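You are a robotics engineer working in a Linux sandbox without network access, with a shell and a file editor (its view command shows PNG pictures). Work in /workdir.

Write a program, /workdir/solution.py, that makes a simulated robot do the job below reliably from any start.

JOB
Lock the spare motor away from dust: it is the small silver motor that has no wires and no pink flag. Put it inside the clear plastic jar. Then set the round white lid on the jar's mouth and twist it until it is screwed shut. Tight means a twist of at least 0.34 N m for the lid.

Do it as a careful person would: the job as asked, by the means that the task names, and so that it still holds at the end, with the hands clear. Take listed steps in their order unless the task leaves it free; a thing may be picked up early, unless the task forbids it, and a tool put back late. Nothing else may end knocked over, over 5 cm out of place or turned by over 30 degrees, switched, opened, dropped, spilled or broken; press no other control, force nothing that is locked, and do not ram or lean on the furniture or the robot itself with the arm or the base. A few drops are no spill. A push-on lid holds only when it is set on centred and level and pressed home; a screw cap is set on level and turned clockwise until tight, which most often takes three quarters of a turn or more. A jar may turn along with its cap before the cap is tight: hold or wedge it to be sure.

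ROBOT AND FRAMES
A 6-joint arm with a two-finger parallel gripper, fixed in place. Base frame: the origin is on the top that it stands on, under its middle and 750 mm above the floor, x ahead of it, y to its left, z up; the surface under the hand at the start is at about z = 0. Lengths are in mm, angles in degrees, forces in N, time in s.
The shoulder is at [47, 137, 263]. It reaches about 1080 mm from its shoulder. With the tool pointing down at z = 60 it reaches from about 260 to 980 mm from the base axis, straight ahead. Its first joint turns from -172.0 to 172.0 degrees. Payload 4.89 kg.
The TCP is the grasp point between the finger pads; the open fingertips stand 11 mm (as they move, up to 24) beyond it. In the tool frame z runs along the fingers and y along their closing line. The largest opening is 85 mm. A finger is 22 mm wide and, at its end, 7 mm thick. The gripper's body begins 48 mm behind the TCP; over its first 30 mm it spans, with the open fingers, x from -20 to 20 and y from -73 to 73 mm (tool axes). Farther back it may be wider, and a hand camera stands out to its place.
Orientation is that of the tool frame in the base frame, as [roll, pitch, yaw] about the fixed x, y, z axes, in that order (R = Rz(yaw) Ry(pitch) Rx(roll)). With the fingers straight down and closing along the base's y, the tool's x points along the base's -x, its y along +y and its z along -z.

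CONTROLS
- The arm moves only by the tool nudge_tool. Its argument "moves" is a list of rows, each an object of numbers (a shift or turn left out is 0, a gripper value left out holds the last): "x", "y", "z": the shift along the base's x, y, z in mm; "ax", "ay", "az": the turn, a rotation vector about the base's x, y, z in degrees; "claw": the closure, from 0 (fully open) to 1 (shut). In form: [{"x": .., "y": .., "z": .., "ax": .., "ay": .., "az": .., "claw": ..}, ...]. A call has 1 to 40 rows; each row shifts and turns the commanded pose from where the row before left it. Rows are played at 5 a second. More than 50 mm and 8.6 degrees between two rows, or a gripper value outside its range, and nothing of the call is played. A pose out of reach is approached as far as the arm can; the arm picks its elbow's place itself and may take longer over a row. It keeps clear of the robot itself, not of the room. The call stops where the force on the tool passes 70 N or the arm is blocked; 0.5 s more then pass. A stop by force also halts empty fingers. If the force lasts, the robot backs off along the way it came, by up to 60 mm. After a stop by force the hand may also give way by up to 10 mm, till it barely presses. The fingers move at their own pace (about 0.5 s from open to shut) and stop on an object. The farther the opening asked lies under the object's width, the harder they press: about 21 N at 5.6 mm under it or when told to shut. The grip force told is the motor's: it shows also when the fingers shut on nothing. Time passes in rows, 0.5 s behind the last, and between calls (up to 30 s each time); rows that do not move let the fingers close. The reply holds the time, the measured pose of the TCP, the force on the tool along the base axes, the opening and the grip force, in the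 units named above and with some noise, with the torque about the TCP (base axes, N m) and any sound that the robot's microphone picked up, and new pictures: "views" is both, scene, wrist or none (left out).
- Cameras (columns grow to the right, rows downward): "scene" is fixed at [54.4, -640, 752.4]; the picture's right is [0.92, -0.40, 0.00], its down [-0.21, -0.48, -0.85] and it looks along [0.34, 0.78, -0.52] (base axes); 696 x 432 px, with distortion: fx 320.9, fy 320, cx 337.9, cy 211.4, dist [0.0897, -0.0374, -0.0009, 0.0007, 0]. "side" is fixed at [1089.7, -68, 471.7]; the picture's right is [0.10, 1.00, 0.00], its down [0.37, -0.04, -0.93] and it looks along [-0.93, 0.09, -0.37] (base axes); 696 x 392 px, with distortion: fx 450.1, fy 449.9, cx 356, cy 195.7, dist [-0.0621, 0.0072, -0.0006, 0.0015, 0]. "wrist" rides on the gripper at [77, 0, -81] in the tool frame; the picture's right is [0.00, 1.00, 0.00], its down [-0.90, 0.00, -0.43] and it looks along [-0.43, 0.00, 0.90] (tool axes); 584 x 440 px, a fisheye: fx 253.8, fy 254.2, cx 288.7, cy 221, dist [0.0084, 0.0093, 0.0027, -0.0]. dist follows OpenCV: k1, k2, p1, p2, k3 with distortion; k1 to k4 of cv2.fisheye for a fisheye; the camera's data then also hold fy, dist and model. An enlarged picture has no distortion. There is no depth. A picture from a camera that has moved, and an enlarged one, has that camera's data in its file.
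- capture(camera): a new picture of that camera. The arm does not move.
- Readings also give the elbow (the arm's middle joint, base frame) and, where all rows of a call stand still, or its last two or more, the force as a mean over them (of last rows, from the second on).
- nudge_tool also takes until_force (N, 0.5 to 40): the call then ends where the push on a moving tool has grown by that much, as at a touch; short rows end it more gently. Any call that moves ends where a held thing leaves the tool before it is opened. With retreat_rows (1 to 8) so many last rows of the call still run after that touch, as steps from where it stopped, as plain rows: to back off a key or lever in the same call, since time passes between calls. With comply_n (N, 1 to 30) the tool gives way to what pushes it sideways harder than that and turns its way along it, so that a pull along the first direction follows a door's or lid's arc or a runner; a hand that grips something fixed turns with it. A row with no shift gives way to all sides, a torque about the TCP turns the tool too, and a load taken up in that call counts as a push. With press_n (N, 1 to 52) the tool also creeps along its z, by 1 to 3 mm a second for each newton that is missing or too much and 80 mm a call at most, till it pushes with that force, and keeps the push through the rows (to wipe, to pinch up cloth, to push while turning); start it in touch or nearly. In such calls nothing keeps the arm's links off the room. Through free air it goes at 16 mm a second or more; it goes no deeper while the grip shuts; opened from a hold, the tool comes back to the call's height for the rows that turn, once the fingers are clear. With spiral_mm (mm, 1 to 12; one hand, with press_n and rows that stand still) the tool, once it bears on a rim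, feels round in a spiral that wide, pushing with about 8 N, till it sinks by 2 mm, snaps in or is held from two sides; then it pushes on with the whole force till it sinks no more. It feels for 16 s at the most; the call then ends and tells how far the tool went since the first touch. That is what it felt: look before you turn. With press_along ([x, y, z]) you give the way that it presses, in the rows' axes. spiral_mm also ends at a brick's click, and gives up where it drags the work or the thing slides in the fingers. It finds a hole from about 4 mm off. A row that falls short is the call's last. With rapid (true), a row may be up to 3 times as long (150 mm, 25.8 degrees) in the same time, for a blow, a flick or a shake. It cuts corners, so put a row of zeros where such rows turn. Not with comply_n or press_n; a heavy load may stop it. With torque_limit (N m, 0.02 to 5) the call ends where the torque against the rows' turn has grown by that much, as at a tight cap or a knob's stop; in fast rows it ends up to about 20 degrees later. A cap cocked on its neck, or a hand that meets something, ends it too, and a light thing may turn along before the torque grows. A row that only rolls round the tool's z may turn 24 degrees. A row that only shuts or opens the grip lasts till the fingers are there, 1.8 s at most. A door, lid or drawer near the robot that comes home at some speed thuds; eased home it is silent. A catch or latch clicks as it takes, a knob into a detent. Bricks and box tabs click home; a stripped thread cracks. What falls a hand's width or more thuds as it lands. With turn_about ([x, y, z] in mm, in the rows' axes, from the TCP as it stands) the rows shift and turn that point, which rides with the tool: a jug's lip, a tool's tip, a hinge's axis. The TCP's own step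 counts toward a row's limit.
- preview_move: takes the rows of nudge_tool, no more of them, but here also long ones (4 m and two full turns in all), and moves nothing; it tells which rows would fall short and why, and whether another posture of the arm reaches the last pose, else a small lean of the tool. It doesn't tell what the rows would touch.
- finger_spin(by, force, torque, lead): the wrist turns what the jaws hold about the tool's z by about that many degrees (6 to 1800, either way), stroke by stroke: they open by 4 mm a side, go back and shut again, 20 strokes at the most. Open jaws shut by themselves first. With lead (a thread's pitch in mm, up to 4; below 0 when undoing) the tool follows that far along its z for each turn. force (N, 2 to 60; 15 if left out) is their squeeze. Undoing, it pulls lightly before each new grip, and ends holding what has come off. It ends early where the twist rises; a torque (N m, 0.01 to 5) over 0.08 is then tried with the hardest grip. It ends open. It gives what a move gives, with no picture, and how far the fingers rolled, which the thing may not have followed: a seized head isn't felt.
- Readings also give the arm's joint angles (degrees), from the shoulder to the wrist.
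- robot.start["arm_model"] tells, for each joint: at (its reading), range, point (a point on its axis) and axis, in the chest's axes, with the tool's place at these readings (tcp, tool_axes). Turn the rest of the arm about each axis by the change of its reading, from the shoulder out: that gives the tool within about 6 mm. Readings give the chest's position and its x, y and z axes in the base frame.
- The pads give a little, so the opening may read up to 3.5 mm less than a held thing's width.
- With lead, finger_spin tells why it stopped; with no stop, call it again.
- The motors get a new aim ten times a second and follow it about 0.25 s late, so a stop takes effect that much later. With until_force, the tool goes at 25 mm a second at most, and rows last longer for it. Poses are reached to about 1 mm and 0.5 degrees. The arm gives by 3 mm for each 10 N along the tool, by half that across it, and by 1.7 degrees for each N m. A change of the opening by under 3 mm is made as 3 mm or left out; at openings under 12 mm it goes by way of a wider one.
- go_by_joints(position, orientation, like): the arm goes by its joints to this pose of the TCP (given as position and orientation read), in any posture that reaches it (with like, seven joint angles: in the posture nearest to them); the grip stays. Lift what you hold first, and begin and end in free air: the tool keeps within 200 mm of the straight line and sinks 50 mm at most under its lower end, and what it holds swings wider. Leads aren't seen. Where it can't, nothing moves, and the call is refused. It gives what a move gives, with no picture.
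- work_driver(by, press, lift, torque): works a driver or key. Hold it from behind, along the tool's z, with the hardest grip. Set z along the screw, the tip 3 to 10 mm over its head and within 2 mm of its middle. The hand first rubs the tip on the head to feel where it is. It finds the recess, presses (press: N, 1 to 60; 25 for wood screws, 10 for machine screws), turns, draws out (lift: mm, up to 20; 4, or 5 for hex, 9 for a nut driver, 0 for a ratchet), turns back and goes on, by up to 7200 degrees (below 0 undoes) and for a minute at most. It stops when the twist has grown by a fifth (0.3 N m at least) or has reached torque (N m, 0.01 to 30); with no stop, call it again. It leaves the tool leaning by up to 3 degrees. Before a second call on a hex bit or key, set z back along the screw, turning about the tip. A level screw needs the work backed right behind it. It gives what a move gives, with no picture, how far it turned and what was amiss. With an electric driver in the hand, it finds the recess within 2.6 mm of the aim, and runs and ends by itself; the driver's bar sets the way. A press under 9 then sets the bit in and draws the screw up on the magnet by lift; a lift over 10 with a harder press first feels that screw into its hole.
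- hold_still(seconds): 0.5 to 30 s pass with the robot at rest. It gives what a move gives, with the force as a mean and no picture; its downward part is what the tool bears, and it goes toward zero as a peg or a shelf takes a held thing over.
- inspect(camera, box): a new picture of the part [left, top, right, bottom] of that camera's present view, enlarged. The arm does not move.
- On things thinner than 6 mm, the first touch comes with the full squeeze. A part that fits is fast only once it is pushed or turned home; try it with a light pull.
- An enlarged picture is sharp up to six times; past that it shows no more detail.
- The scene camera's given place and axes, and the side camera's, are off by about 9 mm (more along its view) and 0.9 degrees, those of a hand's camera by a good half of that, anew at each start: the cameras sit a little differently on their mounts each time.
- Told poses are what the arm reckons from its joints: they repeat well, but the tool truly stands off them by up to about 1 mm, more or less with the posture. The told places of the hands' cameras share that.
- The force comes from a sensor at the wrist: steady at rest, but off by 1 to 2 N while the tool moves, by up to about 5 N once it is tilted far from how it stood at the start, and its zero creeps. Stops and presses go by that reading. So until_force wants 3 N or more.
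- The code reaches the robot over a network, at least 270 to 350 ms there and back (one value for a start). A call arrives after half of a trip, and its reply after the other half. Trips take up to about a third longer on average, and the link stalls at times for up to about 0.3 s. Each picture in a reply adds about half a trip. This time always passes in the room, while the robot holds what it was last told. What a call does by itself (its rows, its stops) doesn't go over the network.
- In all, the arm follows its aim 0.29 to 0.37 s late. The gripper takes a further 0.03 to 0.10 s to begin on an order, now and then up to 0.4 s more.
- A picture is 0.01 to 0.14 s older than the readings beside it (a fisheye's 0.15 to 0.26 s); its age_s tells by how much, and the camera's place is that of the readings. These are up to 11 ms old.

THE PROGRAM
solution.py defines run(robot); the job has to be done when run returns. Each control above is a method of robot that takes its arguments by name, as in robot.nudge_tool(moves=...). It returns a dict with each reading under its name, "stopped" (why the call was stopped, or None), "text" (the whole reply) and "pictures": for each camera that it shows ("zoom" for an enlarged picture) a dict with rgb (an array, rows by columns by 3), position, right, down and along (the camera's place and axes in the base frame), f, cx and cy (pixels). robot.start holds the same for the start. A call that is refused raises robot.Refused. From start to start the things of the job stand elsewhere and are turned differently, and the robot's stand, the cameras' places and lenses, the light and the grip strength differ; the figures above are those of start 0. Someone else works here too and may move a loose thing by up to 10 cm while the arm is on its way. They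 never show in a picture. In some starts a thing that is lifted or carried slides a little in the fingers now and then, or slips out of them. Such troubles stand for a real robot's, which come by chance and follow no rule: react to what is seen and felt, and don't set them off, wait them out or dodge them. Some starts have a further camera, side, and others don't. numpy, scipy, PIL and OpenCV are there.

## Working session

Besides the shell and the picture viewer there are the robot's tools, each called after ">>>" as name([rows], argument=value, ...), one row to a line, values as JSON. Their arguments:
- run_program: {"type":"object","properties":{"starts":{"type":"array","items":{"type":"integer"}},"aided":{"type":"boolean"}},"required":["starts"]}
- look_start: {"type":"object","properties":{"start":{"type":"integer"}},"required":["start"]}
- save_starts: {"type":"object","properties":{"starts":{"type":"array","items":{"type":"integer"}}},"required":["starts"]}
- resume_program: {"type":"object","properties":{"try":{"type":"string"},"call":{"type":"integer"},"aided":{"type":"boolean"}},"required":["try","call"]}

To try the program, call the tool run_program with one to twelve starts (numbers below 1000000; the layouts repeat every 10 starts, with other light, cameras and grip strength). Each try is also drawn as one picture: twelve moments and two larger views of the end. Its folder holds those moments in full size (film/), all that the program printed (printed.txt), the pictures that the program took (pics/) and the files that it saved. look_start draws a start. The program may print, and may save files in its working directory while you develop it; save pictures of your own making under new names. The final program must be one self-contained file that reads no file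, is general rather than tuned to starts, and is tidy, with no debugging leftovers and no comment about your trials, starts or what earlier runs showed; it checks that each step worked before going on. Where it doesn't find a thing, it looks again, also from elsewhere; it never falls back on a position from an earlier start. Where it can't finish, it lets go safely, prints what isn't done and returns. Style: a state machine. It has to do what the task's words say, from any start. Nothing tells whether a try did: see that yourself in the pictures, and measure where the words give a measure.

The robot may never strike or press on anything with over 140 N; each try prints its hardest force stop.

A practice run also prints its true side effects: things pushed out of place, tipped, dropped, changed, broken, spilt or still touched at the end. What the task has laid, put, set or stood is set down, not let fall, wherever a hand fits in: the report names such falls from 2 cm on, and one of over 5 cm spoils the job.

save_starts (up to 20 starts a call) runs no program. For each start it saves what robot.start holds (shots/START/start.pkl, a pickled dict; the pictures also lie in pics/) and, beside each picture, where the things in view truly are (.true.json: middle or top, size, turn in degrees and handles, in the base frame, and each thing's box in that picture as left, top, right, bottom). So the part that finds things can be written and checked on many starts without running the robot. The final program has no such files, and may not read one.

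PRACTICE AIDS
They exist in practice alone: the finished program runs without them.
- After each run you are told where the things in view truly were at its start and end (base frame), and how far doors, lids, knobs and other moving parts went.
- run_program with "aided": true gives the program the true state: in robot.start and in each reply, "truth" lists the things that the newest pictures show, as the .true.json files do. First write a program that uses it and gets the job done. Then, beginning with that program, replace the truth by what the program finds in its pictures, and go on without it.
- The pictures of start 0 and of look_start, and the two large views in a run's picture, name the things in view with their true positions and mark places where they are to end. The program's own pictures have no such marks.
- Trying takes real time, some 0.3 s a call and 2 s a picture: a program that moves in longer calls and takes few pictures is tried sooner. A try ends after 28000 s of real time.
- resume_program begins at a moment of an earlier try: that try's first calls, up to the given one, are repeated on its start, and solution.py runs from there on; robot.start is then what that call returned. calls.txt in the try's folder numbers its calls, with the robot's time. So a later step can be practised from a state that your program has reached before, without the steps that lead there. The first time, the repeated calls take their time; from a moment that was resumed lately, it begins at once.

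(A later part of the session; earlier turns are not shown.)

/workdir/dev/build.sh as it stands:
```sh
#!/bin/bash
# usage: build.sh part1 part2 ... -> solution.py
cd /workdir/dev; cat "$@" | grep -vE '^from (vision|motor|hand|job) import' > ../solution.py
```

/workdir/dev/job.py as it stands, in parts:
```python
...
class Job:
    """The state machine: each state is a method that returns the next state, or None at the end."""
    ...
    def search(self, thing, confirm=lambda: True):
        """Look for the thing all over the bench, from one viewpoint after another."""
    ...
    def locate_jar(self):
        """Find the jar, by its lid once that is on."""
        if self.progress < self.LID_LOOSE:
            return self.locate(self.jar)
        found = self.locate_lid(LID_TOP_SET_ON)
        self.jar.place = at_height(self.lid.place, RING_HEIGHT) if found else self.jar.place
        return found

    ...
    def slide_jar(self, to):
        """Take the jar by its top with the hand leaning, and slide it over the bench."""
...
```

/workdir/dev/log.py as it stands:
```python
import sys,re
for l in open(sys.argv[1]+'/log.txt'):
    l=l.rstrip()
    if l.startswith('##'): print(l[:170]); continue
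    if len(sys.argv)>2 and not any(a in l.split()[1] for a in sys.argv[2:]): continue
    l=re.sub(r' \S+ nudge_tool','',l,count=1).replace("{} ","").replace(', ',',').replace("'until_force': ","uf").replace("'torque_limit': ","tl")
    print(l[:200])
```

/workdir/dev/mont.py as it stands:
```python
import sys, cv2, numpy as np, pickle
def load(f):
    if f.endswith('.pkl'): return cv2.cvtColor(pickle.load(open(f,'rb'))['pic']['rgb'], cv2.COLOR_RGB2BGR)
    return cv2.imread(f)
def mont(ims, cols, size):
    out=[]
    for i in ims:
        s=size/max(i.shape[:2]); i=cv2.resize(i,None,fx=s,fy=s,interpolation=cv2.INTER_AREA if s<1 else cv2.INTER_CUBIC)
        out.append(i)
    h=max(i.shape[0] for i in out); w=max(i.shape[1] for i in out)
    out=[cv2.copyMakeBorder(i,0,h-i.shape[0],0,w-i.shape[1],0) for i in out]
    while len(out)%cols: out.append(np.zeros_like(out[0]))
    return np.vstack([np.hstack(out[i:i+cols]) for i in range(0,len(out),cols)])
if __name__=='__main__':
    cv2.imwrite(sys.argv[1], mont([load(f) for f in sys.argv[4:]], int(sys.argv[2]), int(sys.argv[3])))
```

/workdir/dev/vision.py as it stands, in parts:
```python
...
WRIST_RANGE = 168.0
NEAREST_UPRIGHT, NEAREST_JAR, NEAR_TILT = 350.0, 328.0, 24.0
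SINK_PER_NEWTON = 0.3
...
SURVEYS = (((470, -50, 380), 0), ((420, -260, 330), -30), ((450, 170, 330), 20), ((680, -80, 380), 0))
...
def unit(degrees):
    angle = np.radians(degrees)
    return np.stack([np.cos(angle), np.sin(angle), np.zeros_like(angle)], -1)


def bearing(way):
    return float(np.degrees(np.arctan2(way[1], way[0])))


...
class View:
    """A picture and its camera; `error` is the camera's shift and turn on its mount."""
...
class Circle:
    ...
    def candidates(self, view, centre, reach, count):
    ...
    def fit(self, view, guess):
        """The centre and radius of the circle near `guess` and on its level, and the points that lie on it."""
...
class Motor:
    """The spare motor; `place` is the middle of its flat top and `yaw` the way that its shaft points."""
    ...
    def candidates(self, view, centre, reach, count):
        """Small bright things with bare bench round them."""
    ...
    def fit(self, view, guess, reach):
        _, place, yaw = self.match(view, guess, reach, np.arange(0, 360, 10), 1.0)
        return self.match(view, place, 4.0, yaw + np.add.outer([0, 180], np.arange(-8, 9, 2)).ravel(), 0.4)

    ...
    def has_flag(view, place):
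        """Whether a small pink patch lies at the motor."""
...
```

>>> run_program(starts=[6], aided=true)

```text
start 6: the program ran to its end; ended at 46 s after 118 calls; force stops 0; side effects: none; picture: runs/045_start6/film.png
truly, at the start (base frame, mm): spare motor middle [419.0, -58.0, 8.0], turned 84.0 degrees; parts jar middle [256.0, -213.0, 49.0], turned 57.0 degrees
truly, at the end (base frame, mm): spare motor middle [419.0, -58.0, 8.0], turned 84.0 degrees; parts jar middle [256.0, -213.0, 49.0], turned 57.0 degrees; left pad reverse key middle [469.0, -29.0, 25.0], slid to -0.0 (shut 0.0, open 2.0); left pad outer key middle [454.0, -16.0, 25.0], slid to -0.0 (shut 0.0, open 2.0); left pad inner key middle [482.0, -15.0, 25.0], slid to -0.0 (shut 0.0, open 2.0); left pad forward key middle [467.0, -2.0, 25.0], slid to -0.0 (shut 0.0, open 2.0); remote control lid middle [500.0, -20.0, 20.0], turned to -0.0 degrees (shut 0.0, open 125.0); lithium cell middle [503.0, -40.0, 9.0], turned 6.0 degrees; remote control middle [501.0, -18.0, 10.0], turned 6.0 degrees; right pad inner key middle [522.0, -9.0, 25.0], slid to -0.0 (shut 0.0, open 2.0); right pad reverse key middle [535.0, -22.0, 25.0], slid to -0.0 (shut 0.0, open 2.0); right pad forward key middle [533.0, 6.0, 25.0], slid to -0.0 (shut 0.0, open 2.0); right pad outer key middle [547.0, -7.0, 25.0], slid to -0.0 (shut 0.0, open 2.0); lid middle [550.0, -210.0, 8.0], turned 0.0 degrees; far small motor flag middle [504.0, 70.0, 8.0], turned to 0.0 degrees (shut 0.0, open 360.0); far small motor middle [504.0, 75.0, 8.0], turned -176.0 degrees
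truly, parts that move: left pad reverse key slides from 0 (shut) to 2 (open) mm: -0 at the start, -0 to -0 on the way, -0 at the end; left pad outer key slides from 0 (shut) to 2 (open) mm: -0 at the start, -0 to -0 on the way, -0 at the end; left pad inner key slides from 0 (shut) to 2 (open) mm: -0 at the start, -0 to -0 on the way, -0 at the end; left pad forward key slides from 0 (shut) to 2 (open) mm: -0 at the start, -0 to -0 on the way, -0 at the end; remote control lid turns from 0 (shut) to 125 (open) degrees: -0 at the start, -0 to -0 on the way, -0 at the end; right pad inner key slides from 0 (shut) to 2 (open) mm: -0 at the start, -0 to -0 on the way, -0 at the end; right pad reverse key slides from 0 (shut) to 2 (open) mm: -0 at the start, -0 to -0 on the way, -0 at the end; right pad forward key slides from 0 (shut) to 2 (open) mm: -0 at the start, -0 to -0 on the way, -0 at the end
-10 235 ... X..
-10 260 ... ...
-10 285 ... ...
-25 235 ... ...
-25 260 ... ...
-25 285 ... ...
-35 235 ... XXX
-35 260 ... ...
-35 285 ... ...
-45 235 XXX XXX
-45 260 XXX XXX
-45 285 ... XXX
-55 235 XXX XXX
-55 260 ... XXX
-55 285 ... ...
would fall short: row 2 (row 2: the arm would meet the robot's body; short by 12.0 mm and 0.0 degrees; no clear posture reaches the last pose from here; it does with the tool turned by [-10.0, 10.0, 6.0] degrees about the base axes)
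-5 [(305, False), (315, False), (325, False), (331, False), (337, True)]
-25 [(305, False), (315, False), (325, False), (331, True), (337, True)]
-35 [(305, False), (315, False), (325, True), (331, True), (337, True)]
-45 [(305, False), (315, True), (325, True), (331, True), (337, True)]
-55 [(305, True), (315, True), (325, True), (331, True), (337, True)]
```

```bash
cd /workdir; sed -i 's/350.0, 328.0, 24.0/350.0, 331.0, 24.0/' dev/vision.py; cat > dev/near_jar.py <<'E'


def _meddle():
    import os
    done = []

    def wrap_state(name, test, radius):
        inner = getattr(Job, name)

        def state(self):
            if not done and self.jar.place is not None and test(self.first):
                done.append(1)
                self.locate_jar()
                old, oldlid = self.jar.place, self.lid.place
                self.slide_jar(radius * unit(bearing(old)))
                print('MEDDLED', name, self.jar.place)
                self.jar.place, self.lid.place = old, oldlid
            return inner(self)
        state.__name__ = name
        setattr(Job, name, state)

    ft = Job.find_things

    def find_things(self):
        r = ft(self)
        self.first = self.jar.place
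        return r
    Job.find_things = find_things
    wrap_state('pick_motor', lambda p: p[1] > -130, 245)
    wrap_state('pick_lid', lambda p: -180 < p[1] < -130, 260)
    wrap_state('run_down', lambda p: p[1] < -180, 285)


_meddle()
E
dev/build.sh vision.py hand.py job.py near_jar.py spy.py
```

```text
(no output)
```

>>> run_program(starts=[3,0,7], aided=true)

```text
start 3: the program ran to its end; ended at 330 s after 178 calls; force stops 0; side effects: scrap jar was pushed out of place; picture: runs/046_start3/film.png
truly, at the start (base frame, mm): spare motor middle [488.0, 1.0, 8.0], turned -21.0 degrees; parts jar middle [321.0, -109.0, 49.0], turned 9.0 degrees; lid middle [650.0, -210.0, 8.0], turned 0.0 degrees; left pad reverse key middle [569.0, -29.0, 25.0], slid to -0.0 (shut 0.0, open 2.0)
truly, at the end (base frame, mm): spare motor middle [235.0, -82.0, 12.0], turned 15.0 degrees; parts jar middle [238.0, -84.0, 49.0], turned -24.0 degrees; lid middle [238.0, -84.0, 94.0], turned 68.0 degrees; bottle cap middle [287.0, 130.0, 10.0], turned 0.0 degrees; bottle cap middle [341.0, 130.0, 10.0], turned 30.0 degrees; left pad outer key middle [554.0, -16.0, 25.0], slid to -0.0 (shut 0.0, open 2.0); left pad reverse key middle [569.0, -29.0, 25.0], slid to -0.0 (shut 0.0, open 2.0); parts tray middle [315.0, 150.0, 11.0], turned -4.0 degrees; left pad forward key middle [567.0, -2.0, 25.0], slid to -0.0 (shut 0.0, open 2.0); left pad inner key middle [582.0, -15.0, 25.0], slid to -0.0 (shut 0.0, open 2.0); bottle cap middle [287.0, 171.0, 10.0], turned 60.0 degrees; bottle cap middle [341.0, 171.0, 10.0], turned 90.0 degrees; remote control lid middle [600.0, -20.0, 20.0], turned to -0.0 degrees (shut 0.0, open 125.0); lithium cell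 middle [603.0, -40.0, 9.0], turned 6.0 degrees; remote control middle [601.0, -18.0, 10.0], turned 6.0 degrees; right pad inner key middle [622.0, -9.0, 25.0], slid to -0.0 (shut 0.0, open 2.0)
truly, parts that move: left pad reverse key slides from 0 (shut) to 2 (open) mm: -0 at the start, -0 to -0 on the way, -0 at the end; left pad outer key slides from 0 (shut) to 2 (open) mm: -0 at the start, -0 to -0 on the way, -0 at the end; left pad forward key slides from 0 (shut) to 2 (open) mm: -0 at the start, -0 to -0 on the way, -0 at the end; left pad inner key slides from 0 (shut) to 2 (open) mm: -0 at the start, -0 to -0 on the way, -0 at the end; remote control lid turns from 0 (shut) to 125 (open) degrees: -0 at the start, -0 to -0 on the way, -0 at the end; right pad inner key slides from 0 (shut) to 2 (open) mm: -0 at the start, -0 to -0 on the way, -0 at the end; right pad reverse key slides from 0 (shut) to 2 (open) mm: -0 at the start, -0 to -0 on the way, -0 at the end; right pad forward key slides from 0 (shut) to 2 (open) mm: -0 at the start, -0 to -0 on the way, -0 at the end
done

start 0: the program ran to its end; ended at 321 s after 176 calls; force stops 0; side effects: none; picture: runs/046_start0/film.png
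truly, at the start (base frame, mm): spare motor middle [369.0, 73.0, 8.0], turned -39.0 degrees; parts jar middle [299.0, -161.0, 49.0], turned -100.0 degrees; green and black wire middle [587.0, 130.0, 3.0]; blue and red wire middle [588.0, 129.0, 3.0]; blue and red wire middle [574.0, 96.0, 3.0]; green and black wire middle [573.0, 94.0, 4.0]; far gear motor middle [572.0, 86.0, 5.0], turned 176.0 degrees; far small motor middle [554.0, 75.0, 8.0], turned -176.0 degrees; right pad forward key middle [583.0, 6.0, 25.0], slid to -0.0 (shut 0.0, open 2.0); near small motor middle [617.0, 31.0, 8.0], turned -172.0 degrees; near small motor flag middle [617.0, 26.0, 8.0], turned to -0.0 degrees (shut 0.0, open 360.0); right pad outer key middle [597.0, -7.0, 25.0], slid to -0.0 (shut 0.0, open 2.0); wire spool middle [650.0, 350.0, 14.0], turned 120.0 degrees; near gear motor middle [636.0, 37.0, 5.0], turned -154.0 degrees; right pad inner key middle [572.0, -9.0, 25.0], slid to -0.0 (shut 0.0, open 2.0); left pad forward key middle [517.0, -2.0, 25.0], slid to -0.0 (shut 0.0, open 2.0)
truly, at the end (base frame, mm): spare motor middle [225.0, -120.0, 12.0], turned -160.0 degrees; parts jar middle [227.0, -123.0, 49.0], turned -120.0 degrees; lid middle [227.0, -123.0, 94.0], turned 95.0 degrees; left pad outer key middle [504.0, -16.0, 25.0], slid to -0.0 (shut 0.0, open 2.0); left pad reverse key middle [519.0, -29.0, 25.0], slid to -0.0 (shut 0.0, open 2.0); left pad forward key middle [517.0, -2.0, 25.0], slid to -0.0 (shut 0.0, open 2.0); left pad inner key middle [532.0, -15.0, 25.0], slid to -0.0 (shut 0.0, open 2.0); bottle cap middle [291.0, 130.0, 10.0], turned 30.0 degrees; bottle cap middle [237.0, 130.0, 10.0], turned 0.0 degrees; remote control lid middle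 [550.0, -20.0, 20.0], turned to -0.0 degrees (shut 0.0, open 125.0); lithium cell middle [553.0, -40.0, 9.0], turned 6.0 degrees; remote control middle [551.0, -18.0, 10.0], turned 6.0 degrees; parts tray middle [265.0, 150.0, 11.0], turned -4.0 degrees; right pad inner key middle [572.0, -9.0, 25.0], slid to -0.0 (shut 0.0, open 2.0); right pad reverse key middle [585.0, -22.0, 25.0], slid to -0.0 (shut 0.0, open 2.0); bottle cap middle [291.0, 171.0, 10.0], turned 90.0 degrees
truly, parts that move: right pad forward key slides from 0 (shut) to 2 (open) mm: -0 at the start, -0 to -0 on the way, -0 at the end; near small motor flag turns from 0 (shut) to 360 (open) degrees: -0 at the start, -0 to -0 on the way, -0 at the end; right pad outer key slides from 0 (shut) to 2 (open) mm: -0 at the start, -0 to -0 on the way, -0 at the end; right pad inner key slides from 0 (shut) to 2 (open) mm: -0 at the start, -0 to -0 on the way, -0 at the end; left pad forward key slides from 0 (shut) to 2 (open) mm: -0 at the start, -0 to -0 on the way, -0 at the end; left pad outer key slides from 0 (shut) to 2 (open) mm: -0 at the start, -0 to -0 on the way, -0 at the end; left pad reverse key slides from 0 (shut) to 2 (open) mm: -0 at the start, -0 to -0 on the way, -0 at the end; left pad inner key slides from 0 (shut) to 2 (open) mm: -0 at the start, -0 to -0 on the way, -0 at the end
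done

start 7: the program ran to its end; ended at 465 s after 246 calls; force stops 0; side effects: scrap jar was pushed out of place; picture: runs/046_start7/film.png
truly, at the start (base frame, mm): spare motor middle [375.0, -50.0, 8.0], turned -137.0 degrees; parts jar middle [364.0, -214.0, 49.0], turned -103.0 degrees; wall lamp switch middle [470.0, 416.0, 559.0], turned to 12.0 degrees (shut -12.0, open 12.0); tape roll middle [480.0, 158.0, 5.0], turned 0.0 degrees; bottle cap middle [341.0, 171.0, 10.0], turned 90.0 degrees; bottle cap middle [341.0, 130.0, 10.0], turned 30.0 degrees; left pad forward key middle [567.0, -2.0, 25.0], slid to -0.0 (shut 0.0, open 2.0); far small motor middle [604.0, 75.0, 8.0], turned -176.0 degrees; left pad outer key middle [554.0, -16.0, 25.0], slid to -0.0 (shut 0.0, open 2.0); blue and red wire middle [624.0, 96.0, 3.0]; green and black wire middle [623.0, 94.0, 4.0]; parts tray middle [315.0, 150.0, 11.0], turned -4.0 degrees; green and black wire middle [637.0, 130.0, 3.0]; far gear motor middle [622.0, 86.0, 5.0], turned 176.0 degrees; blue and red wire middle [638.0, 129.0, 3.0]; left pad inner key middle [582.0, -15.0, 25.0], slid to -0.0 (shut 0.0, open 2.0)
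truly, at the end (base frame, mm): spare motor middle [242.0, -101.0, 12.0], turned 30.0 degrees; parts jar middle [239.0, -99.0, 49.0], turned -116.0 degrees; lid middle [239.0, -99.0, 94.0], turned 95.0 degrees; bottle cap middle [287.0, 130.0, 10.0], turned 0.0 degrees; left pad outer key middle [554.0, -16.0, 25.0], slid to -0.0 (shut 0.0, open 2.0); bottle cap middle [341.0, 130.0, 10.0], turned 30.0 degrees; left pad reverse key middle [569.0, -29.0, 25.0], slid to -0.0 (shut 0.0, open 2.0); left pad forward key middle [567.0, -2.0, 25.0], slid to -0.0 (shut 0.0, open 2.0); parts tray middle [315.0, 150.0, 11.0], turned -4.0 degrees; left pad inner key middle [582.0, -15.0, 25.0], slid to -0.0 (shut 0.0, open 2.0); bottle cap middle [287.0, 171.0, 10.0], turned 60.0 degrees; bottle cap middle [341.0, 171.0, 10.0], turned 90.0 degrees; remote control lid middle [600.0, -20.0, 20.0], turned to -0.0 degrees (shut 0.0, open 125.0); lithium cell middle [603.0, -40.0, 9.0], turned 6.0 degrees; remote control middle [601.0, -18.0, 10.0], turned 6.0 degrees; right pad inner key middle [622.0, -9.0, 25.0], slid to -0.0 (shut 0.0, open 2.0)
truly, parts that move: wall lamp switch turns from -12 (shut) to 12 (open) degrees: 12 at the start, 12 to 12 on the way, 12 at the end; left pad forward key slides from 0 (shut) to 2 (open) mm: -0 at the start, -0 to -0 on the way, -0 at the end; left pad outer key slides from 0 (shut) to 2 (open) mm: -0 at the start, -0 to -0 on the way, -0 at the end; left pad inner key slides from 0 (shut) to 2 (open) mm: -0 at the start, -0 to -0 on the way, -0 at the end; left pad reverse key slides from 0 (shut) to 2 (open) mm: -0 at the start, -0 to -0 on the way, -0 at the end; remote control lid turns from 0 (shut) to 125 (open) degrees: -0 at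 the start, -0 to -0 on the way, -0 at the end; right pad inner key slides from 0 (shut) to 2 (open) mm: -0 at the start, -0 to -0 on the way, -0 at the end; right pad reverse key slides from 0 (shut) to 2 (open) mm: -0 at the start, -0 to -0 on the way, -0 at the end
done
```

```bash
cd /workdir; for s in 3 0 7; do echo "== $s"; grep -h '##' runs/046_start$s/log.txt | sed 's/## state: //; s/^## //' | tr '\n' ';'; echo; grep -h "TRUTH.*parts jar" runs/046_start$s/log.txt | sed -E "s/^([0-9]+ [a-z_]+) .*'parts jar': \(([^)]*)\).*/\1 \2/" | tr '\n' ';'; echo; done; python3 dev/log.py runs/046_start3 draw_jar_out return_jar | grep -v '##' | cut -c1-150
```

```text
== 3
calibrate;find things;pick motor;MEDDLED pick_motor [231.5 -79.4  83.4];put motor;put motor;put back;put back;draw jar out;check motor;pick motor;put motor;check motor;pick lid;set lid;run down;tighten;check lid;return jar;check lid;done;FINAL [238.0, -84.0, 49.0] -24.0 [238.0, -84.0, 94.0] 68.0 0 [235.0, -82.0, 12.0];
4 calibrate [321.0, -109.0, 49.0], 9.0, 0;46 pick_motor [231.0, -80.0, 49.0], 9.0, 0;79 check_motor [328.0, -116.0, 49.0], 8.0, 0;129 set_lid [328.0, -115.0, 49.0], 8.0, 0;151 tighten [327.0, -117.0, 49.0], -12.0, 0;164 check_lid [329.0, -114.0, 49.0], -24.0, 0;176 check_lid [238.0, -84.0, 49.0], -24.0, 0;
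== 0
calibrate;find things;pick motor;put motor;check motor;pick lid;MEDDLED pick_lid [ 228.4 -124.    83.4];set lid;set lid;put back;draw jar out;pick lid;set lid;run down;tighten;check lid;return jar;check lid;done;FINAL [227.0, -123.0, 49.0] -120.0 [227.0, -123.0, 94.0] 95.0 0 [225.0, -120.0, 12.0];
4 calibrate [299.0, -161.0, 49.0], -100.0, 0;70 pick_lid [228.0, -123.0, 49.0], -100.0, 0;110 pick_lid [306.0, -168.0, 49.0], -100.0, 0;149 tighten [305.0, -169.0, 49.0], -100.0, 0;162 check_lid [305.0, -169.0, 49.0], -120.0, 0;174 check_lid [227.0, -123.0, 49.0], -120.0, 0;
== 7
calibrate;find things;pick motor;put back;check motor;pick motor;put back;check motor;pick motor;put motor;check motor;pick lid;MEDDLED pick_lid [ 239.7 -101.2   83.4];set lid;set lid;put back;draw jar out;pick lid;set lid;run down;run down;tighten;check lid;return jar;check lid;done;FINAL [239.0, -99.0, 49.0] -116.0 [239.0, -99.0, 94.0] 95.0 0 [242.0, -101.0, 12.0];
4 calibrate [364.0, -214.0, 49.0], -103.0, 0;31 find_things [356.0, -138.0, 49.0], -102.0, 0;55 check_motor [356.0, -146.0, 49.0], -101.0, 0;82 check_motor [355.0, -148.0, 49.0], -99.0, 0;126 pick_lid [239.0, -100.0, 49.0], -99.0, 0;166 pick_lid [322.0, -135.0, 49.0], -99.0, 0;184 set_lid [323.0, -135.0, 49.0], -99.0, 0;205 run_down [324.0, -136.0, 49.0], -94.0, 0;219 tighten [325.0, -138.0, 49.0], -101.0, 0;232 check_lid [325.0, -138.0, 49.0], -117.0, 0;244 check_lid [239.0, -99.0, 49.0], -116.0, 0;
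65 7 t 115.4 p [277.2,-142.2,150.1] o [179.7,-0.1,127.2] F [0.0,-0.1,0.1] Tz 0.0 w 16.1 0.0 j6 -11.8
66 2 t 116.8 p [277.1,-142.2,150.1] o [-179.9,0.3,127.2] F [0.2,0.2,0.0] Tz 0.01 w 16.1 0.1 j6 -11.5
67 draw_jar_out TRUTH {'spare motor': ([473.0,-38.0,8.0],79.0,180)}
68 2 t 119.4 p [277.2,-142.2,150.1] o [-179.9,0.2,127.2] F [0.1,0.4,-0.2] Tz 0.01 w 85.2 0.1 j6 -11.5
69 6 t 121.6 p [234.1,-81.7,150.0] o [-179.9,-24.0,160.4] F [0.1,1.2,0.0] Tz 0.07 w 85.2 0.1 j6 -28.9
70 4 {uf8} t 123.3 p [233.9,-81.8,133.1] o [-179.9,-24.0,160.4] F [-0.2,1.2,0.7] Tz 0.07 w 85.2 0.0 j6 -28.8
71 1 t 124.5 p [233.9,-81.8,133.2] o [-179.9,-24.0,160.4] F [-0.5,1.3,0.9] Tz 0.07 w 85.2 0.1 j6 -28.8
72 8 {uf4.0} t 127.0 p [234.5,-82.1,102.9] o [179.6,-24.2,161.1] F [0.4,1.3,0.7] Tz 0.09 w 85.2 0.1 j6 -29.5
73 2 t 128.8 p [234.7,-81.9,103.2] o [179.8,-24.1,161.0] F [0.3,2.0,1.3] Tz 0.08 w 61.9 25.6 j6 -29.3
74 22 {uf10} t 134.1 p [333.2,-116.8,103.2] o [179.7,-24.3,160.6] F [-1.7,1.6,4.6] Tz 0.06 w 61.9 25.7 j6 -20.8
75 2 t 136.1 p [333.4,-116.7,103.2] o [179.8,-24.1,160.5] F [0.0,1.2,0.2] Tz 0.05 w 85.2 0.1 j6 -20.8
76 3 t 137.7 p [333.3,-116.4,149.7] o [-179.9,-24.2,160.4] F [-0.6,1.1,-0.4] Tz 0.02 w 85.2 0.1 j6 -20.6
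165 2 t 304.2 p [383.3,-170.3,149.9] o [179.7,0.0,137.5] F [-0.4,-0.1,0.5] Tz 0.01 w 85.2 0.0 j6 -7.0
166 6 t 306.4 p [332.4,-117.1,150.0] o [-179.8,-24.0,160.4] F [-0.3,1.1,0.6] Tz 0.05 w 85.2 0.1 j6 -20.7
167 4 {uf8} t 308.2 p [331.9,-116.1,132.4] o [-179.8,-24.0,160.4] F [-0.4,0.7,1.0] Tz 0.03 w 85.2 0.0 j6 -20.7
168 1 t 309.4 p [331.9,-116.2,132.5] o [-179.8,-24.0,160.4] F [-0.3,0.9,1.0] Tz 0.04 w 85.2 0.1 j6 -20.7
169 8 {uf4.0} t 312.0 p [332.2,-117.5,103.5] o [-179.8,-24.0,160.4] F [-0.5,-0.1,0.5] Tz 0.0 w 85.2 0.0 j6 -20.8
170 2 t 314.2 p [332.7,-117.8,104.0] o [179.9,-24.2,160.5] F [-0.5,0.3,3.4] Tz 0.0 w 67.9 25.8 j6 -20.9
171 22 {uf10} t 319.6 p [242.5,-85.6,104.0] o [179.9,-24.2,160.5] F [-0.9,1.1,1.0] Tz 0.05 w 67.9 26.0 j6 -28.1 stopped in row 22: the force on the to
172 2 t 321.1 p [242.7,-85.5,103.1] o [-179.8,-23.5,160.4] F [-0.3,0.7,0.0] Tz 0.03 w 85.2 0.0 j6 -28.2
173 3 t 322.8 p [242.5,-85.3,150.0] o [179.7,-23.7,160.6] F [-0.2,0.6,0.0] Tz 0.01 w 85.2 0.0 j6 -28.6
```

```bash
cd /workdir; python3 dev/log.py runs/046_start7 run_down set_lid | grep -v '##' | tail -34 | cut -c1-190; cut -c1-100 runs/040_start104/calls.txt | sed -n 28,125p | awk '{printf "%s:%s ", $1, substr($4,1,3)}'; ls runs/040_start104/pics | grep png | tr '\n' ' '
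```

```text
178 set_lid TRUTH {'lid': ([361.0,-144.0,121.0],17.0,0)}
180 2 t 329.1 p [323.6,-134.5,133.3] o [-179.9,0.0,166.9] F [0.2,-0.4,0.0] Tz -0.01 w 67.7 42.3 j6 -40.8
181 2 {uf8} t 330.6 p [323.6,-135.5,127.9] o [-179.9,-0.1,166.9] F [0.1,0.2,0.2] Tz 0.01 w 67.7 42.7 j6 -40.8
182 1 t 331.7 p [323.6,-135.5,127.9] o [-179.9,-0.1,166.9] F [0.0,0.0,0.3] Tz 0.0 w 67.7 43.1 j6 -40.8
183 12 {uf4.0} t 334.6 p [323.9,-134.6,109.5] o [-179.9,-0.1,166.9] F [-0.2,-0.4,-0.4] Tz -0.01 w 67.7 42.6 j6 -40.6 stopped in row 10: the force on the tool changed by as much as was asked;
184 set_lid TRUTH {'parts jar': ([323.0,-135.0,49.0],-99.0,0),'lid': ([323.0,-135.0,97.0],17.0,0),'spare motor': ([326.0,-136.0,12.0],48.0,0)}
185 2 t 337.0 p [323.9,-134.6,109.4] o [-179.9,-0.1,166.9] F [-0.1,-0.3,0.0] Tz 0.0 w 85.2 0.1 j6 -40.6
186 3 t 338.6 p [323.5,-134.0,150.0] o [179.6,-0.1,166.9] F [0.2,-0.3,-0.2] Tz 0.01 w 85.2 0.0 j6 -41.0
187 2 t 339.9 p [323.5,-134.1,150.0] o [179.6,-0.1,166.9] F [0.4,-0.3,0.0] Tz 0.01 w 85.2 0.0 j6 -41.0
188 5 t 342.0 p [377.6,-191.0,150.0] o [-179.9,0.1,134.5] F [0.1,-0.2,-0.1] Tz -0.02 w 85.2 0.1 j6 -6.7
189 2 t 343.4 p [376.5,-190.8,150.2] o [-179.9,0.1,134.5] F [0.0,0.1,0.2] Tz -0.02 w 85.2 0.0 j6 -6.9
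191 19 t 348.8 p [322.5,-134.9,150.4] o [179.9,0.0,-75.4] F [0.2,-0.1,-0.1] Tz 0.0 w 85.2 0.0 j6 -158.7
192 3 {uf8} t 350.4 p [323.0,-135.4,139.5] o [179.9,0.0,-75.5] F [0.0,-0.3,0.0] Tz 0.01 w 85.2 0.1 j6 -158.6
193 1 t 351.6 p [323.0,-135.4,139.6] o [179.9,0.0,-75.5] F [-0.1,-0.3,-0.1] Tz 0.01 w 85.2 0.0 j6 -158.6
195 8 {uf4.0} t 354.9 p [322.9,-135.1,108.9] o [179.9,0.0,-75.5] F [-0.3,-0.1,0.6] Tz 0.0 w 85.2 0.0 j6 -158.6
196 2 t 356.5 p [322.9,-134.9,109.3] o [-179.9,-0.1,-75.4] F [-0.5,0.3,2.2] Tz -0.02 w 68.0 42.2 j6 -158.7
197 5 t 358.5 p [323.1,-135.0,109.2] o [-179.9,-0.1,-75.4] F [-1.0,1.0,7.6] Tz -0.03 w 68.0 42.9 j6 -158.7
198 5 t 360.5 p [323.4,-135.4,109.1] o [-179.9,-0.1,-75.4] F [-2.1,2.0,16.2] Tz -0.03 w 68.0 42.8 j6 -158.7
199 39 {tl0.11} t 364.5 p [323.3,-135.7,108.8] o [-179.9,-0.4,-135.5] F [-0.9,-0.3,2.8] Tz -0.03 w 68.0 43.0 j6 -98.4 stopped in row 9: the torque grew by the amount asked; the commanded pos
200 2 t 366.1 p [323.2,-135.6,108.7] o [-179.9,-0.4,-135.5] F [-0.2,-0.5,0.0] Tz -0.02 w 84.8 0.0 j6 -98.3
201 3 t 367.7 p [323.1,-135.5,149.6] o [-179.9,-0.4,-135.5] F [0.4,-0.3,-0.5] Tz -0.01 w 84.8 0.1 j6 -98.3
202 2 t 369.2 p [323.1,-135.6,149.5] o [-179.9,-0.4,-135.5] F [0.6,-0.4,-0.3] Tz 0.0 w 84.8 0.1 j6 -98.3
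203 12 t 372.5 p [378.6,-189.4,149.6] o [179.7,-0.3,134.6] F [-0.2,-0.1,0.1] Tz 0.01 w 84.8 0.1 j6 -6.7
204 2 t 373.9 p [377.3,-190.1,149.7] o [179.8,0.4,134.7] F [0.0,-0.3,-0.3] Tz 0.02 w 84.8 0.1 j6 -7.0
205 run_down TRUTH {'parts jar': ([324.0,-136.0,49.0],-94.0,0),'lid': ([324.0,-136.0,96.0],-43.0,0),'spare motor': ([327.0,-137.0,12.0],52.0,0)}
206 19 t 379.4 p [323.1,-135.7,149.4] o [-179.6,0.0,-75.3] F [0.1,-0.8,-0.1] Tz 0.0 w 84.8 0.0 j6 -159.1
207 2 {uf8} t 380.9 p [324.2,-135.9,140.8] o [179.9,0.2,-75.4] F [0.1,-0.7,0.0] Tz 0.0 w 84.8 0.1 j6 -158.5
208 1 t 382.2 p [324.2,-135.9,140.9] o [179.9,0.1,-75.4] F [0.1,-0.4,0.3] Tz 0.0 w 84.8 0.1 j6 -158.6
210 9 {uf4.0} t 385.7 p [324.2,-136.5,108.4] o [179.9,0.1,-75.4] F [0.0,-0.4,0.4] Tz 0.0 w 84.8 0.0 j6 -158.6
211 2 t 387.9 p [324.4,-136.7,108.7] o [179.9,0.1,-75.4] F [0.4,-0.2,0.7] Tz 0.01 w 67.7 43.1 j6 -158.6
212 5 t 389.9 p [324.7,-136.9,108.6] o [179.8,0.2,-75.4] F [-1.0,1.8,12.8] Tz 0.0 w 67.7 42.2 j6 -158.5
213 39 {tl0.11} t 399.2 p [325.2,-137.1,106.6] o [179.7,0.0,97.1] F [-0.3,1.2,3.8] Tz -0.03 w 67.7 42.9 j6 28.6 stopped in row 24: the torque grew by the amount asked; the commanded pose is 
214 2 t 400.8 p [325.2,-137.0,106.6] o [179.7,0.0,97.2] F [0.3,-0.4,0.1] Tz -0.02 w 85.2 0.0 j6 28.6
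215 3 t 402.4 p [325.3,-136.9,150.3] o [-179.9,0.0,97.2] F [0.3,-0.4,-0.5] Tz 0.0 w 85.2 0.1 j6 29.0
28:ins 29:nud 30:nud 31:ins 32:nud 33:nud 34:ins 35:nud 36:nud 37:nud 38:nud 39:nud 40:nud 41:nud 42:nud 43:nud 44:nud 45:ins 46:cap 47:ins 48:nud 49:nud 50:ins 51:nud 52:nud 53:nud 54:nud 55:nud 56:nud 57:nud 58:nud 59:nud 60:nud 61:ins 62:ins 63:nud 64:nud 65:cap 66:ins 67:ins 68:ins 69:ins 70:nud 71:nud 72:cap 73:ins 74:ins 75:ins 76:ins 77:nud 78:nud 79:cap 80:ins 81:nud 82:nud 83:ins 84:cap 85:ins 86:ins 87:ins 88:ins 89:nud 90:nud 91:cap 92:ins 93:ins 94:ins 95:ins 96:nud 97:nud 98:ins 99:ins 100:nud 101:nud 102:cap 103:ins 104:ins 105:ins 106:ins 107:nud 108:nud 109:cap 110:ins 111:ins 112:ins 113:ins 114:nud 115:nud 116:cap 117:ins 118:ins 119:nud 120:nud 121:ins 122:nud 123:nud 124:nud 125:nud 000_scene.png 000_side.png 000_wrist.png 004_wrist.png 006_zoom.png 010_zoom.png 014_zoom.png 017_zoom.png 021_zoom.png 025_zoom.png 029_wrist.png 030_zoom.png 034_wrist.png 035_zoom.png 039_zoom.png 042_zoom.png 057_zoom.png 058_wrist.png 059_zoom.png 063_zoom.png 078_zoom.png 079_zoom.png 082_wrist.png 084_zoom.png 085_zoom.png 086_zoom.png 087_zoom.png 091_wrist.png 092_zoom.png 093_zoom.png 094_zoom.png 095_zoom.png 099_wrist.png 100_zoom.png 104_zoom.png 105_wrist.png 106_zoom.png 107_zoom.png 108_zoom.png 109_zoom.png 113_wrist.png 114_zoom.png 115_zoom.png 116_zoom.png 117_zoom.png 121_zoom.png 122_zoom.png 125_wrist.png 126_zoom.png 127_zoom.png 129_zoom.png 130_zoom.png 133_wrist.png 134_zoom.png 135_zoom.png 136_zoom.png 138_zoom.png 141_wrist.png 142_zoom.png 143_zoom.png 147_zoom.png 160_zoom.png 169_zoom.png 170_zoom.png 175_zoom.png 176_zoom.png 180_zoom.png 188_zoom.png 189_zoom.png 195_zoom.png 202_zoom.png 206_zoom.png 219_zoom.png 234_zoom.png 
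```

>>> run_program(starts=[9], aided=true)

```text
start 9: the program ran to its end; ended at 274 s after 157 calls; force stops 0; side effects: scrap jar was pushed out of place; picture: runs/047_start9/film.png
truly, at the start (base frame, mm): spare motor middle [408.0, 184.0, 8.0], turned -58.0 degrees; parts jar middle [276.0, -206.0, 49.0], turned 12.0 degrees; lid middle [600.0, -210.0, 8.0], turned 0.0 degrees; left pad reverse key middle [519.0, -29.0, 25.0], slid to -0.0 (shut 0.0, open 2.0); left pad outer key middle [504.0, -16.0, 25.0], slid to -0.0 (shut 0.0, open 2.0); left pad inner key middle [532.0, -15.0, 25.0], slid to -0.0 (shut 0.0, open 2.0); left pad forward key middle [517.0, -2.0, 25.0], slid to -0.0 (shut 0.0, open 2.0); remote control lid middle [550.0, -20.0, 20.0], turned to -0.0 degrees (shut 0.0, open 125.0); lithium cell middle [553.0, -40.0, 9.0], turned 6.0 degrees; right pad inner key middle [572.0, -9.0, 25.0], slid to -0.0 (shut 0.0, open 2.0); remote control middle [551.0, -18.0, 10.0], turned 6.0 degrees; right pad outer key middle [597.0, -7.0, 25.0], slid to -0.0 (shut 0.0, open 2.0); right pad forward key middle [583.0, 6.0, 25.0], slid to -0.0 (shut 0.0, open 2.0)
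truly, at the end (base frame, mm): spare motor middle [233.0, -171.0, 12.0], turned -168.0 degrees; parts jar middle [233.0, -174.0, 49.0], turned -7.0 degrees; lid middle [233.0, -174.0, 94.0], turned 104.0 degrees; left pad outer key middle [504.0, -16.0, 25.0], slid to -0.0 (shut 0.0, open 2.0); left pad reverse key middle [519.0, -29.0, 25.0], slid to -0.0 (shut 0.0, open 2.0); left pad forward key middle [517.0, -2.0, 25.0], slid to -0.0 (shut 0.0, open 2.0); left pad inner key middle [532.0, -15.0, 25.0], slid to -0.0 (shut 0.0, open 2.0); lithium cell middle [553.0, -40.0, 9.0], turned 6.0 degrees; remote control lid middle [550.0, -20.0, 20.0], turned to -0.0 degrees (shut 0.0, open 125.0); remote control middle [551.0, -18.0, 10.0], turned 6.0 degrees; bottle cap middle [291.0, 130.0, 10.0], turned 30.0 degrees; bottle cap middle [237.0, 130.0, 10.0], turned 0.0 degrees; right pad inner key middle [572.0, -9.0, 25.0], slid to -0.0 (shut 0.0, open 2.0); right pad reverse key middle [585.0, -22.0, 25.0], slid to -0.0 (shut 0.0, open 2.0)
truly, parts that move: left pad reverse key slides from 0 (shut) to 2 (open) mm: -0 at the start, -0 to -0 on the way, -0 at the end; left pad outer key slides from 0 (shut) to 2 (open) mm: -0 at the start, -0 to -0 on the way, -0 at the end; left pad inner key slides from 0 (shut) to 2 (open) mm: -0 at the start, -0 to -0 on the way, -0 at the end; left pad forward key slides from 0 (shut) to 2 (open) mm: -0 at the start, -0 to -0 on the way, -0 at the end; remote control lid turns from 0 (shut) to 125 (open) degrees: -0 at the start, -0 to -0 on the way, -0 at the end; right pad inner key slides from 0 (shut) to 2 (open) mm: -0 at the start, -0 to -0 on the way, -0 at the end; right pad outer key slides from 0 (shut) to 2 (open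) mm: -0 at the start, -0 to -0 on the way, -0 at the end; right pad forward key slides from 0 (shut) to 2 (open) mm: -0 at the start, -0 to -0 on the way, -0 at the end
done
```

```bash
cd /workdir; python3 dev/sum.py 047; python3 dev/sum.py 046; grep -h '##' runs/047_start9/log.txt | sed 's/## state: //; s/^## //' | tr '\n' ';'; python3 dev/mont.py /tmp/m.png 5 300 runs/040_start104/pics/{042_zoom,057_zoom,058_wrist,059_zoom,063_zoom,078_zoom,082_wrist,084_zoom,091_wrist,099_wrist,100_zoom,104_zoom,105_wrist,113_wrist,141_wrist,142_zoom,143_zoom,147_zoom,160_zoom,170_zoom}.png
```

```text
047_start9 .. rundow [MEDDLED run_down [ 233.5 -173.5 83.4]] drajarout rundow tig chelid retjar chelid [done] | run:0/0 tig:246/-5 che:266/-19
046_start0 cal finthi picmot putmot chemot piclid [MEDDLED pick_lid [ 228.4 -124. 83.4]] setlid setlid putbac drajarout piclid setlid rundow tig chelid retjar chelid [done] | run:0/0 tig:248/0 che:264/-20
046_start3 cal finthi picmot [MEDDLED pick_motor [231.5 -79.4 83.4]] putmot putmot putbac <62 topped in row 19: the held thing left th> putbac drajarout chemot picmot putmot chemot piclid setlid rundow tig chelid retjar chelid [done] | run:0/0 tig:246/-20 che:269/-32
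046_start7 cal finthi picmot putbac chemot picmot putbac chemot picmot putmot chemot piclid [MEDDLED pick_lid [ 239.7 -101.2 83.4]] setlid setlid putbac drajarout piclid setlid rundow rundow tig chelid retjar chelid [done] | run:0/0 run:65/5 tig:246/-2 che:264/-18 che:265/-17
calibrate;find things;pick motor;put motor;check motor;pick lid;set lid;run down;MEDDLED run_down [ 233.5 -173.5   83.4];draw jar out;run down;tighten;check lid;return jar;check lid;done;FINAL [233.0, -174.0, 49.0] -7.0 [233.0, -174.0, 94.0] 104.0 0 [233.0, -171.0, 12.0];
```

View /tmp/m.png

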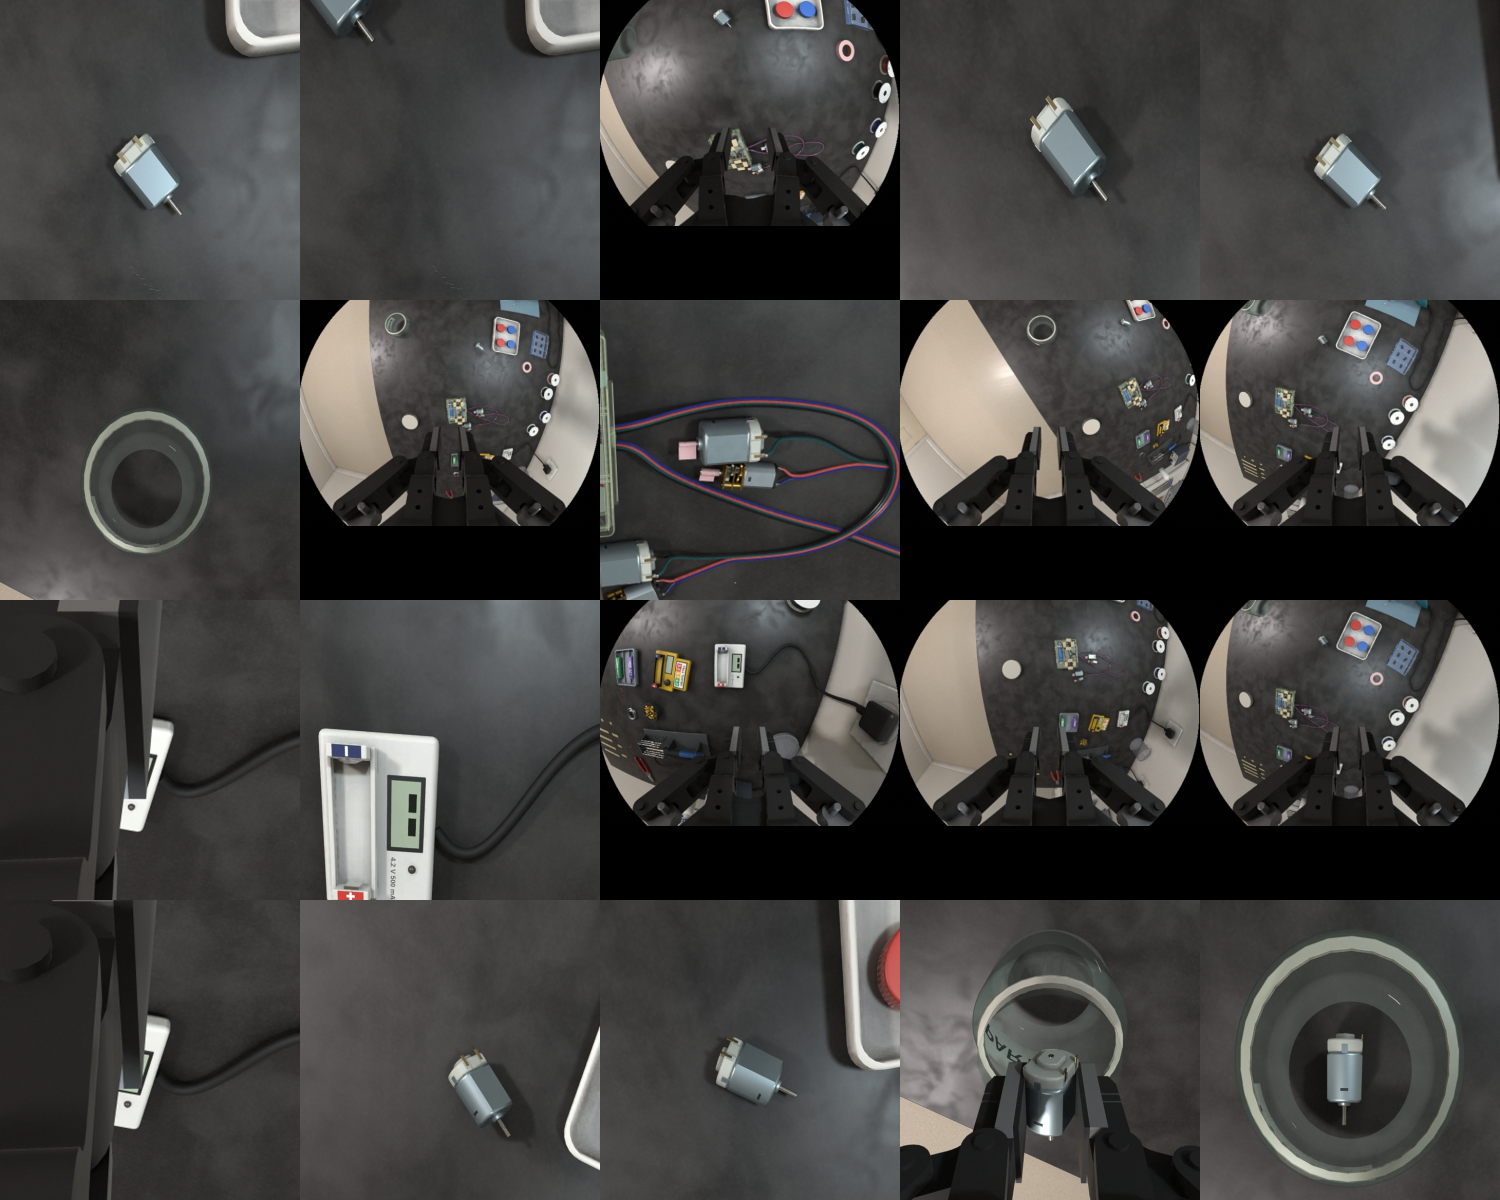

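```bash
cd /workdir; cat runs/040_start104/pics/082_wrist.json | head -c 900; echo; cat runs/040_start104/pics/084_zoom.json | head -c 600; echo; cat > dev/t20.py <<'E'
import sys, json, cv2, numpy as np
sys.path.insert(0,'/workdir/dev')
from vision import *
np.set_printoptions(precision=1,suppress=True)
def load(run,name):
    j=json.load(open(f'/workdir/runs/{run}/pics/{name}.json'))
    j=j.get('camera',j)
    p={k:(np.array(v) if isinstance(v,list) else v) for k,v in j.items()}
    p['rgb']=cv2.cvtColor(cv2.imread(f'/workdir/runs/{run}/pics/{name}.png'),cv2.COLOR_BGR2RGB)
    return p
if __name__=='__main__':
    run='040_start104'; m=Motor()
    for n,c in (('082_wrist',SURVEYS[0][0]),('091_wrist',SURVEYS[1][0]),('099_wrist',SURVEYS[2][0]),('125_wrist',SURVEYS[0][0]),('133_wrist',SURVEYS[1][0]),('141_wrist',SURVEYS[2][0])):
        v=View(load(run,n),np.zeros(6))
        print(n,[c[:2] for c in m.candidates(v,np.array(c,float),400,7)])
    for n in ('084','085','086','087','092','093','094','095','100','104','126','127','129','130','134','135','136','142','143','147'):
        v=View(load(run,n+'_zoom'),np.zeros(6))
        ray=v.axes[2]+v.axes[0]*(v.grey.shape[1]/2-v.picture['cx'])/v.picture['f']+v.axes[1]*(v.grey.shape[0]/2-v.picture['cy'])/v.picture['f']
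        g=v.eye+ray*(15-v.eye[2])/ray[2]
        s,p,y=m.fit(v,g,20); print(n,g,round(s,2),p,y,m.has_flag(v,p))
E
python3 dev/t20.py
```

```text
{"position": [393.8, -50.2, 461.1], "right": [0.0046, 1.0, 0.0023], "down": [0.9037, -0.0052, 0.4281], "along": [0.4281, 0.0001, -0.9037], "f": 253.8, "cx": 288.7, "cy": 221.0, "fy": 254.2, "dist": [0.0084, 0.0093, 0.0027, -0.0], "model": "fisheye", "age_s": 0.237}
{"position": [393.8, -50.2, 461.1], "right": [0.0046, 1.0, 0.0024], "down": [0.9037, -0.0052, 0.4281], "along": [0.4281, 0.0001, -0.9037], "f": 2178.6, "cx": -280.3, "cy": 314.5, "age_s": 0.239}
082_wrist [array([601.,  78.]), array([356.5,  51. ]), array([662.5,  33. ]), array([854.5, -24. ]), array([679., 318.]), array([845.5, 165. ]), array([ 286., -198.])]
091_wrist [array([362.,  63.]), array([603.5,  79.5]), array([666.5,  39. ]), array([ 311. , -190.5]), array([ 263. , -238.5]), array([ 293. , -232.5]), array([ 230. , -205.5])]
099_wrist [array([807.5, 265. ]), array([356. ,  47.5]), array([822.5, 116.5]), array([666.5,  25. ]), array([599. ,  77.5]), array([719. , 530.5]), array([638., 136.])]
125_wrist [array([356.5,  51. ]), array([601.,  78.]), array([664.,  33.]), array([850., 165.]), array([812.5, -22.5]), array([ 286., -198.]), array([842.5,  81. ])]
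133_wrist [array([362.,  63.]), array([603.5,  79.5]), array([668. ,  37.5]), array([ 311. , -190.5]), array([ 264.5, -238.5]), array([ 303.5, -222. ]), array([ 237.5, -222. ])]
141_wrist [array([807.5, 265. ]), array([356. ,  47.5]), array([821. , 116.5]), array([599.,  79.]), array([666.5,  26.5]), array([849.5, 266.5]), array([638. , 137.5])]
084 [600.2  79.   15. ] 0.51 [599.2  71.   15. ] 276.0 True
085 [349.2  54.8  15. ] 0.48 [359.6  55.2  15. ] 246.0 False
086 [664.3  33.5  15. ] 0.53 [661.5  27.5  15. ] 282.0 True
087 [855.  -23.8  15. ] 0.3 [870.4 -32.8  15. ] 282.0 False
092 [356.6  76.3  15. ] 0.56 [373.6  57.3  15. ] 322.0 False
093 [603.1  89.8  15. ] 0.45 [611.1  81.8  15. ] 28.0 True
094 [665.6  44.3  15. ] 0.43 [667.   48.3  15. ] 88.0 False
095 [ 306.2 -186.    15. ] 0.41 [ 296.  -183.2   15. ] 206.0 False
100 [811.3 262.   15. ] 0.67 [812.1 278.   15. ] 92.0 False
104 [811.9 278.   15. ] 0.44 [818.1 260.6  15. ] 98.0 False
126 [350.1  55.2  15. ] 0.48 [359.5  54.8  15. ] 248.0 False
127 [600.1  78.   15. ] 0.51 [599.5  70.6  15. ] 276.0 True
129 [664.3  32.8  15. ] 0.52 [661.9  27.2  15. ] 282.0 True
130 [851.9 166.8  15. ] 0.48 [856.5 176.4  15. ] 64.0 False
134 [356.9  76.8  15. ] 0.54 [373.1  56.4  15. ] 324.0 False
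135 [602.8  89.7  15. ] 0.45 [611.6  82.1  15. ] 30.0 True
136 [666.  44.  15.] 0.43 [667.  48.  15.] 88.0 False
142 [812.4 264.8  15. ] 0.63 [812.8 277.8  15. ] 86.0 False
143 [349.4  40.4  15. ] 0.69 [360.   56.4  15. ] 52.0 False
147 [353.6  58.9  15. ] 0.64 [362.   57.1  15. ] 412.0 False
```

```bash
cd /workdir; python3 - <<'E'
import glob,re,collections
c=collections.Counter(); ex=[]
for f in sorted(glob.glob('runs/*/log.txt')):
    seen=set()
    for l in open(f):
        m=re.search(r"'spare motor': \(\[([-\d.]+), ([-\d.]+), ([-\d.]+)\], ([-\d.]+), (\S+?)\)",l)
        if m and ' pick_motor ' in l or m and ' check_motor ' in l:
            x,y,z=map(float,m.groups()[:3]); t=m.group(5)
            if z<11.5 and (x,y) not in seen:
                seen.add((x,y)); c[(z,t)]+=1
                if z>8: ex.append((f,l.split()[0],x,y,z,t))
print(c); print(*ex,sep='\n')
E
```

```text
Counter({(8.0, '0'): 26, (10.0, '46'): 3, (8.0, '180'): 2, (10.0, '68'): 1, (10.0, '79'): 1})
('runs/028_start25/log.txt', '43', 460.0, -67.0, 10.0, '46')
('runs/028_start25/log.txt', '63', 461.0, -87.0, 10.0, '46')
('runs/028_start25/log.txt', '83', 389.0, -14.0, 10.0, '46')
('runs/030_start22/log.txt', '95', 426.0, -239.0, 10.0, '68')
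('runs/030_start22/log.txt', '122', 449.0, -269.0, 10.0, '79')
```

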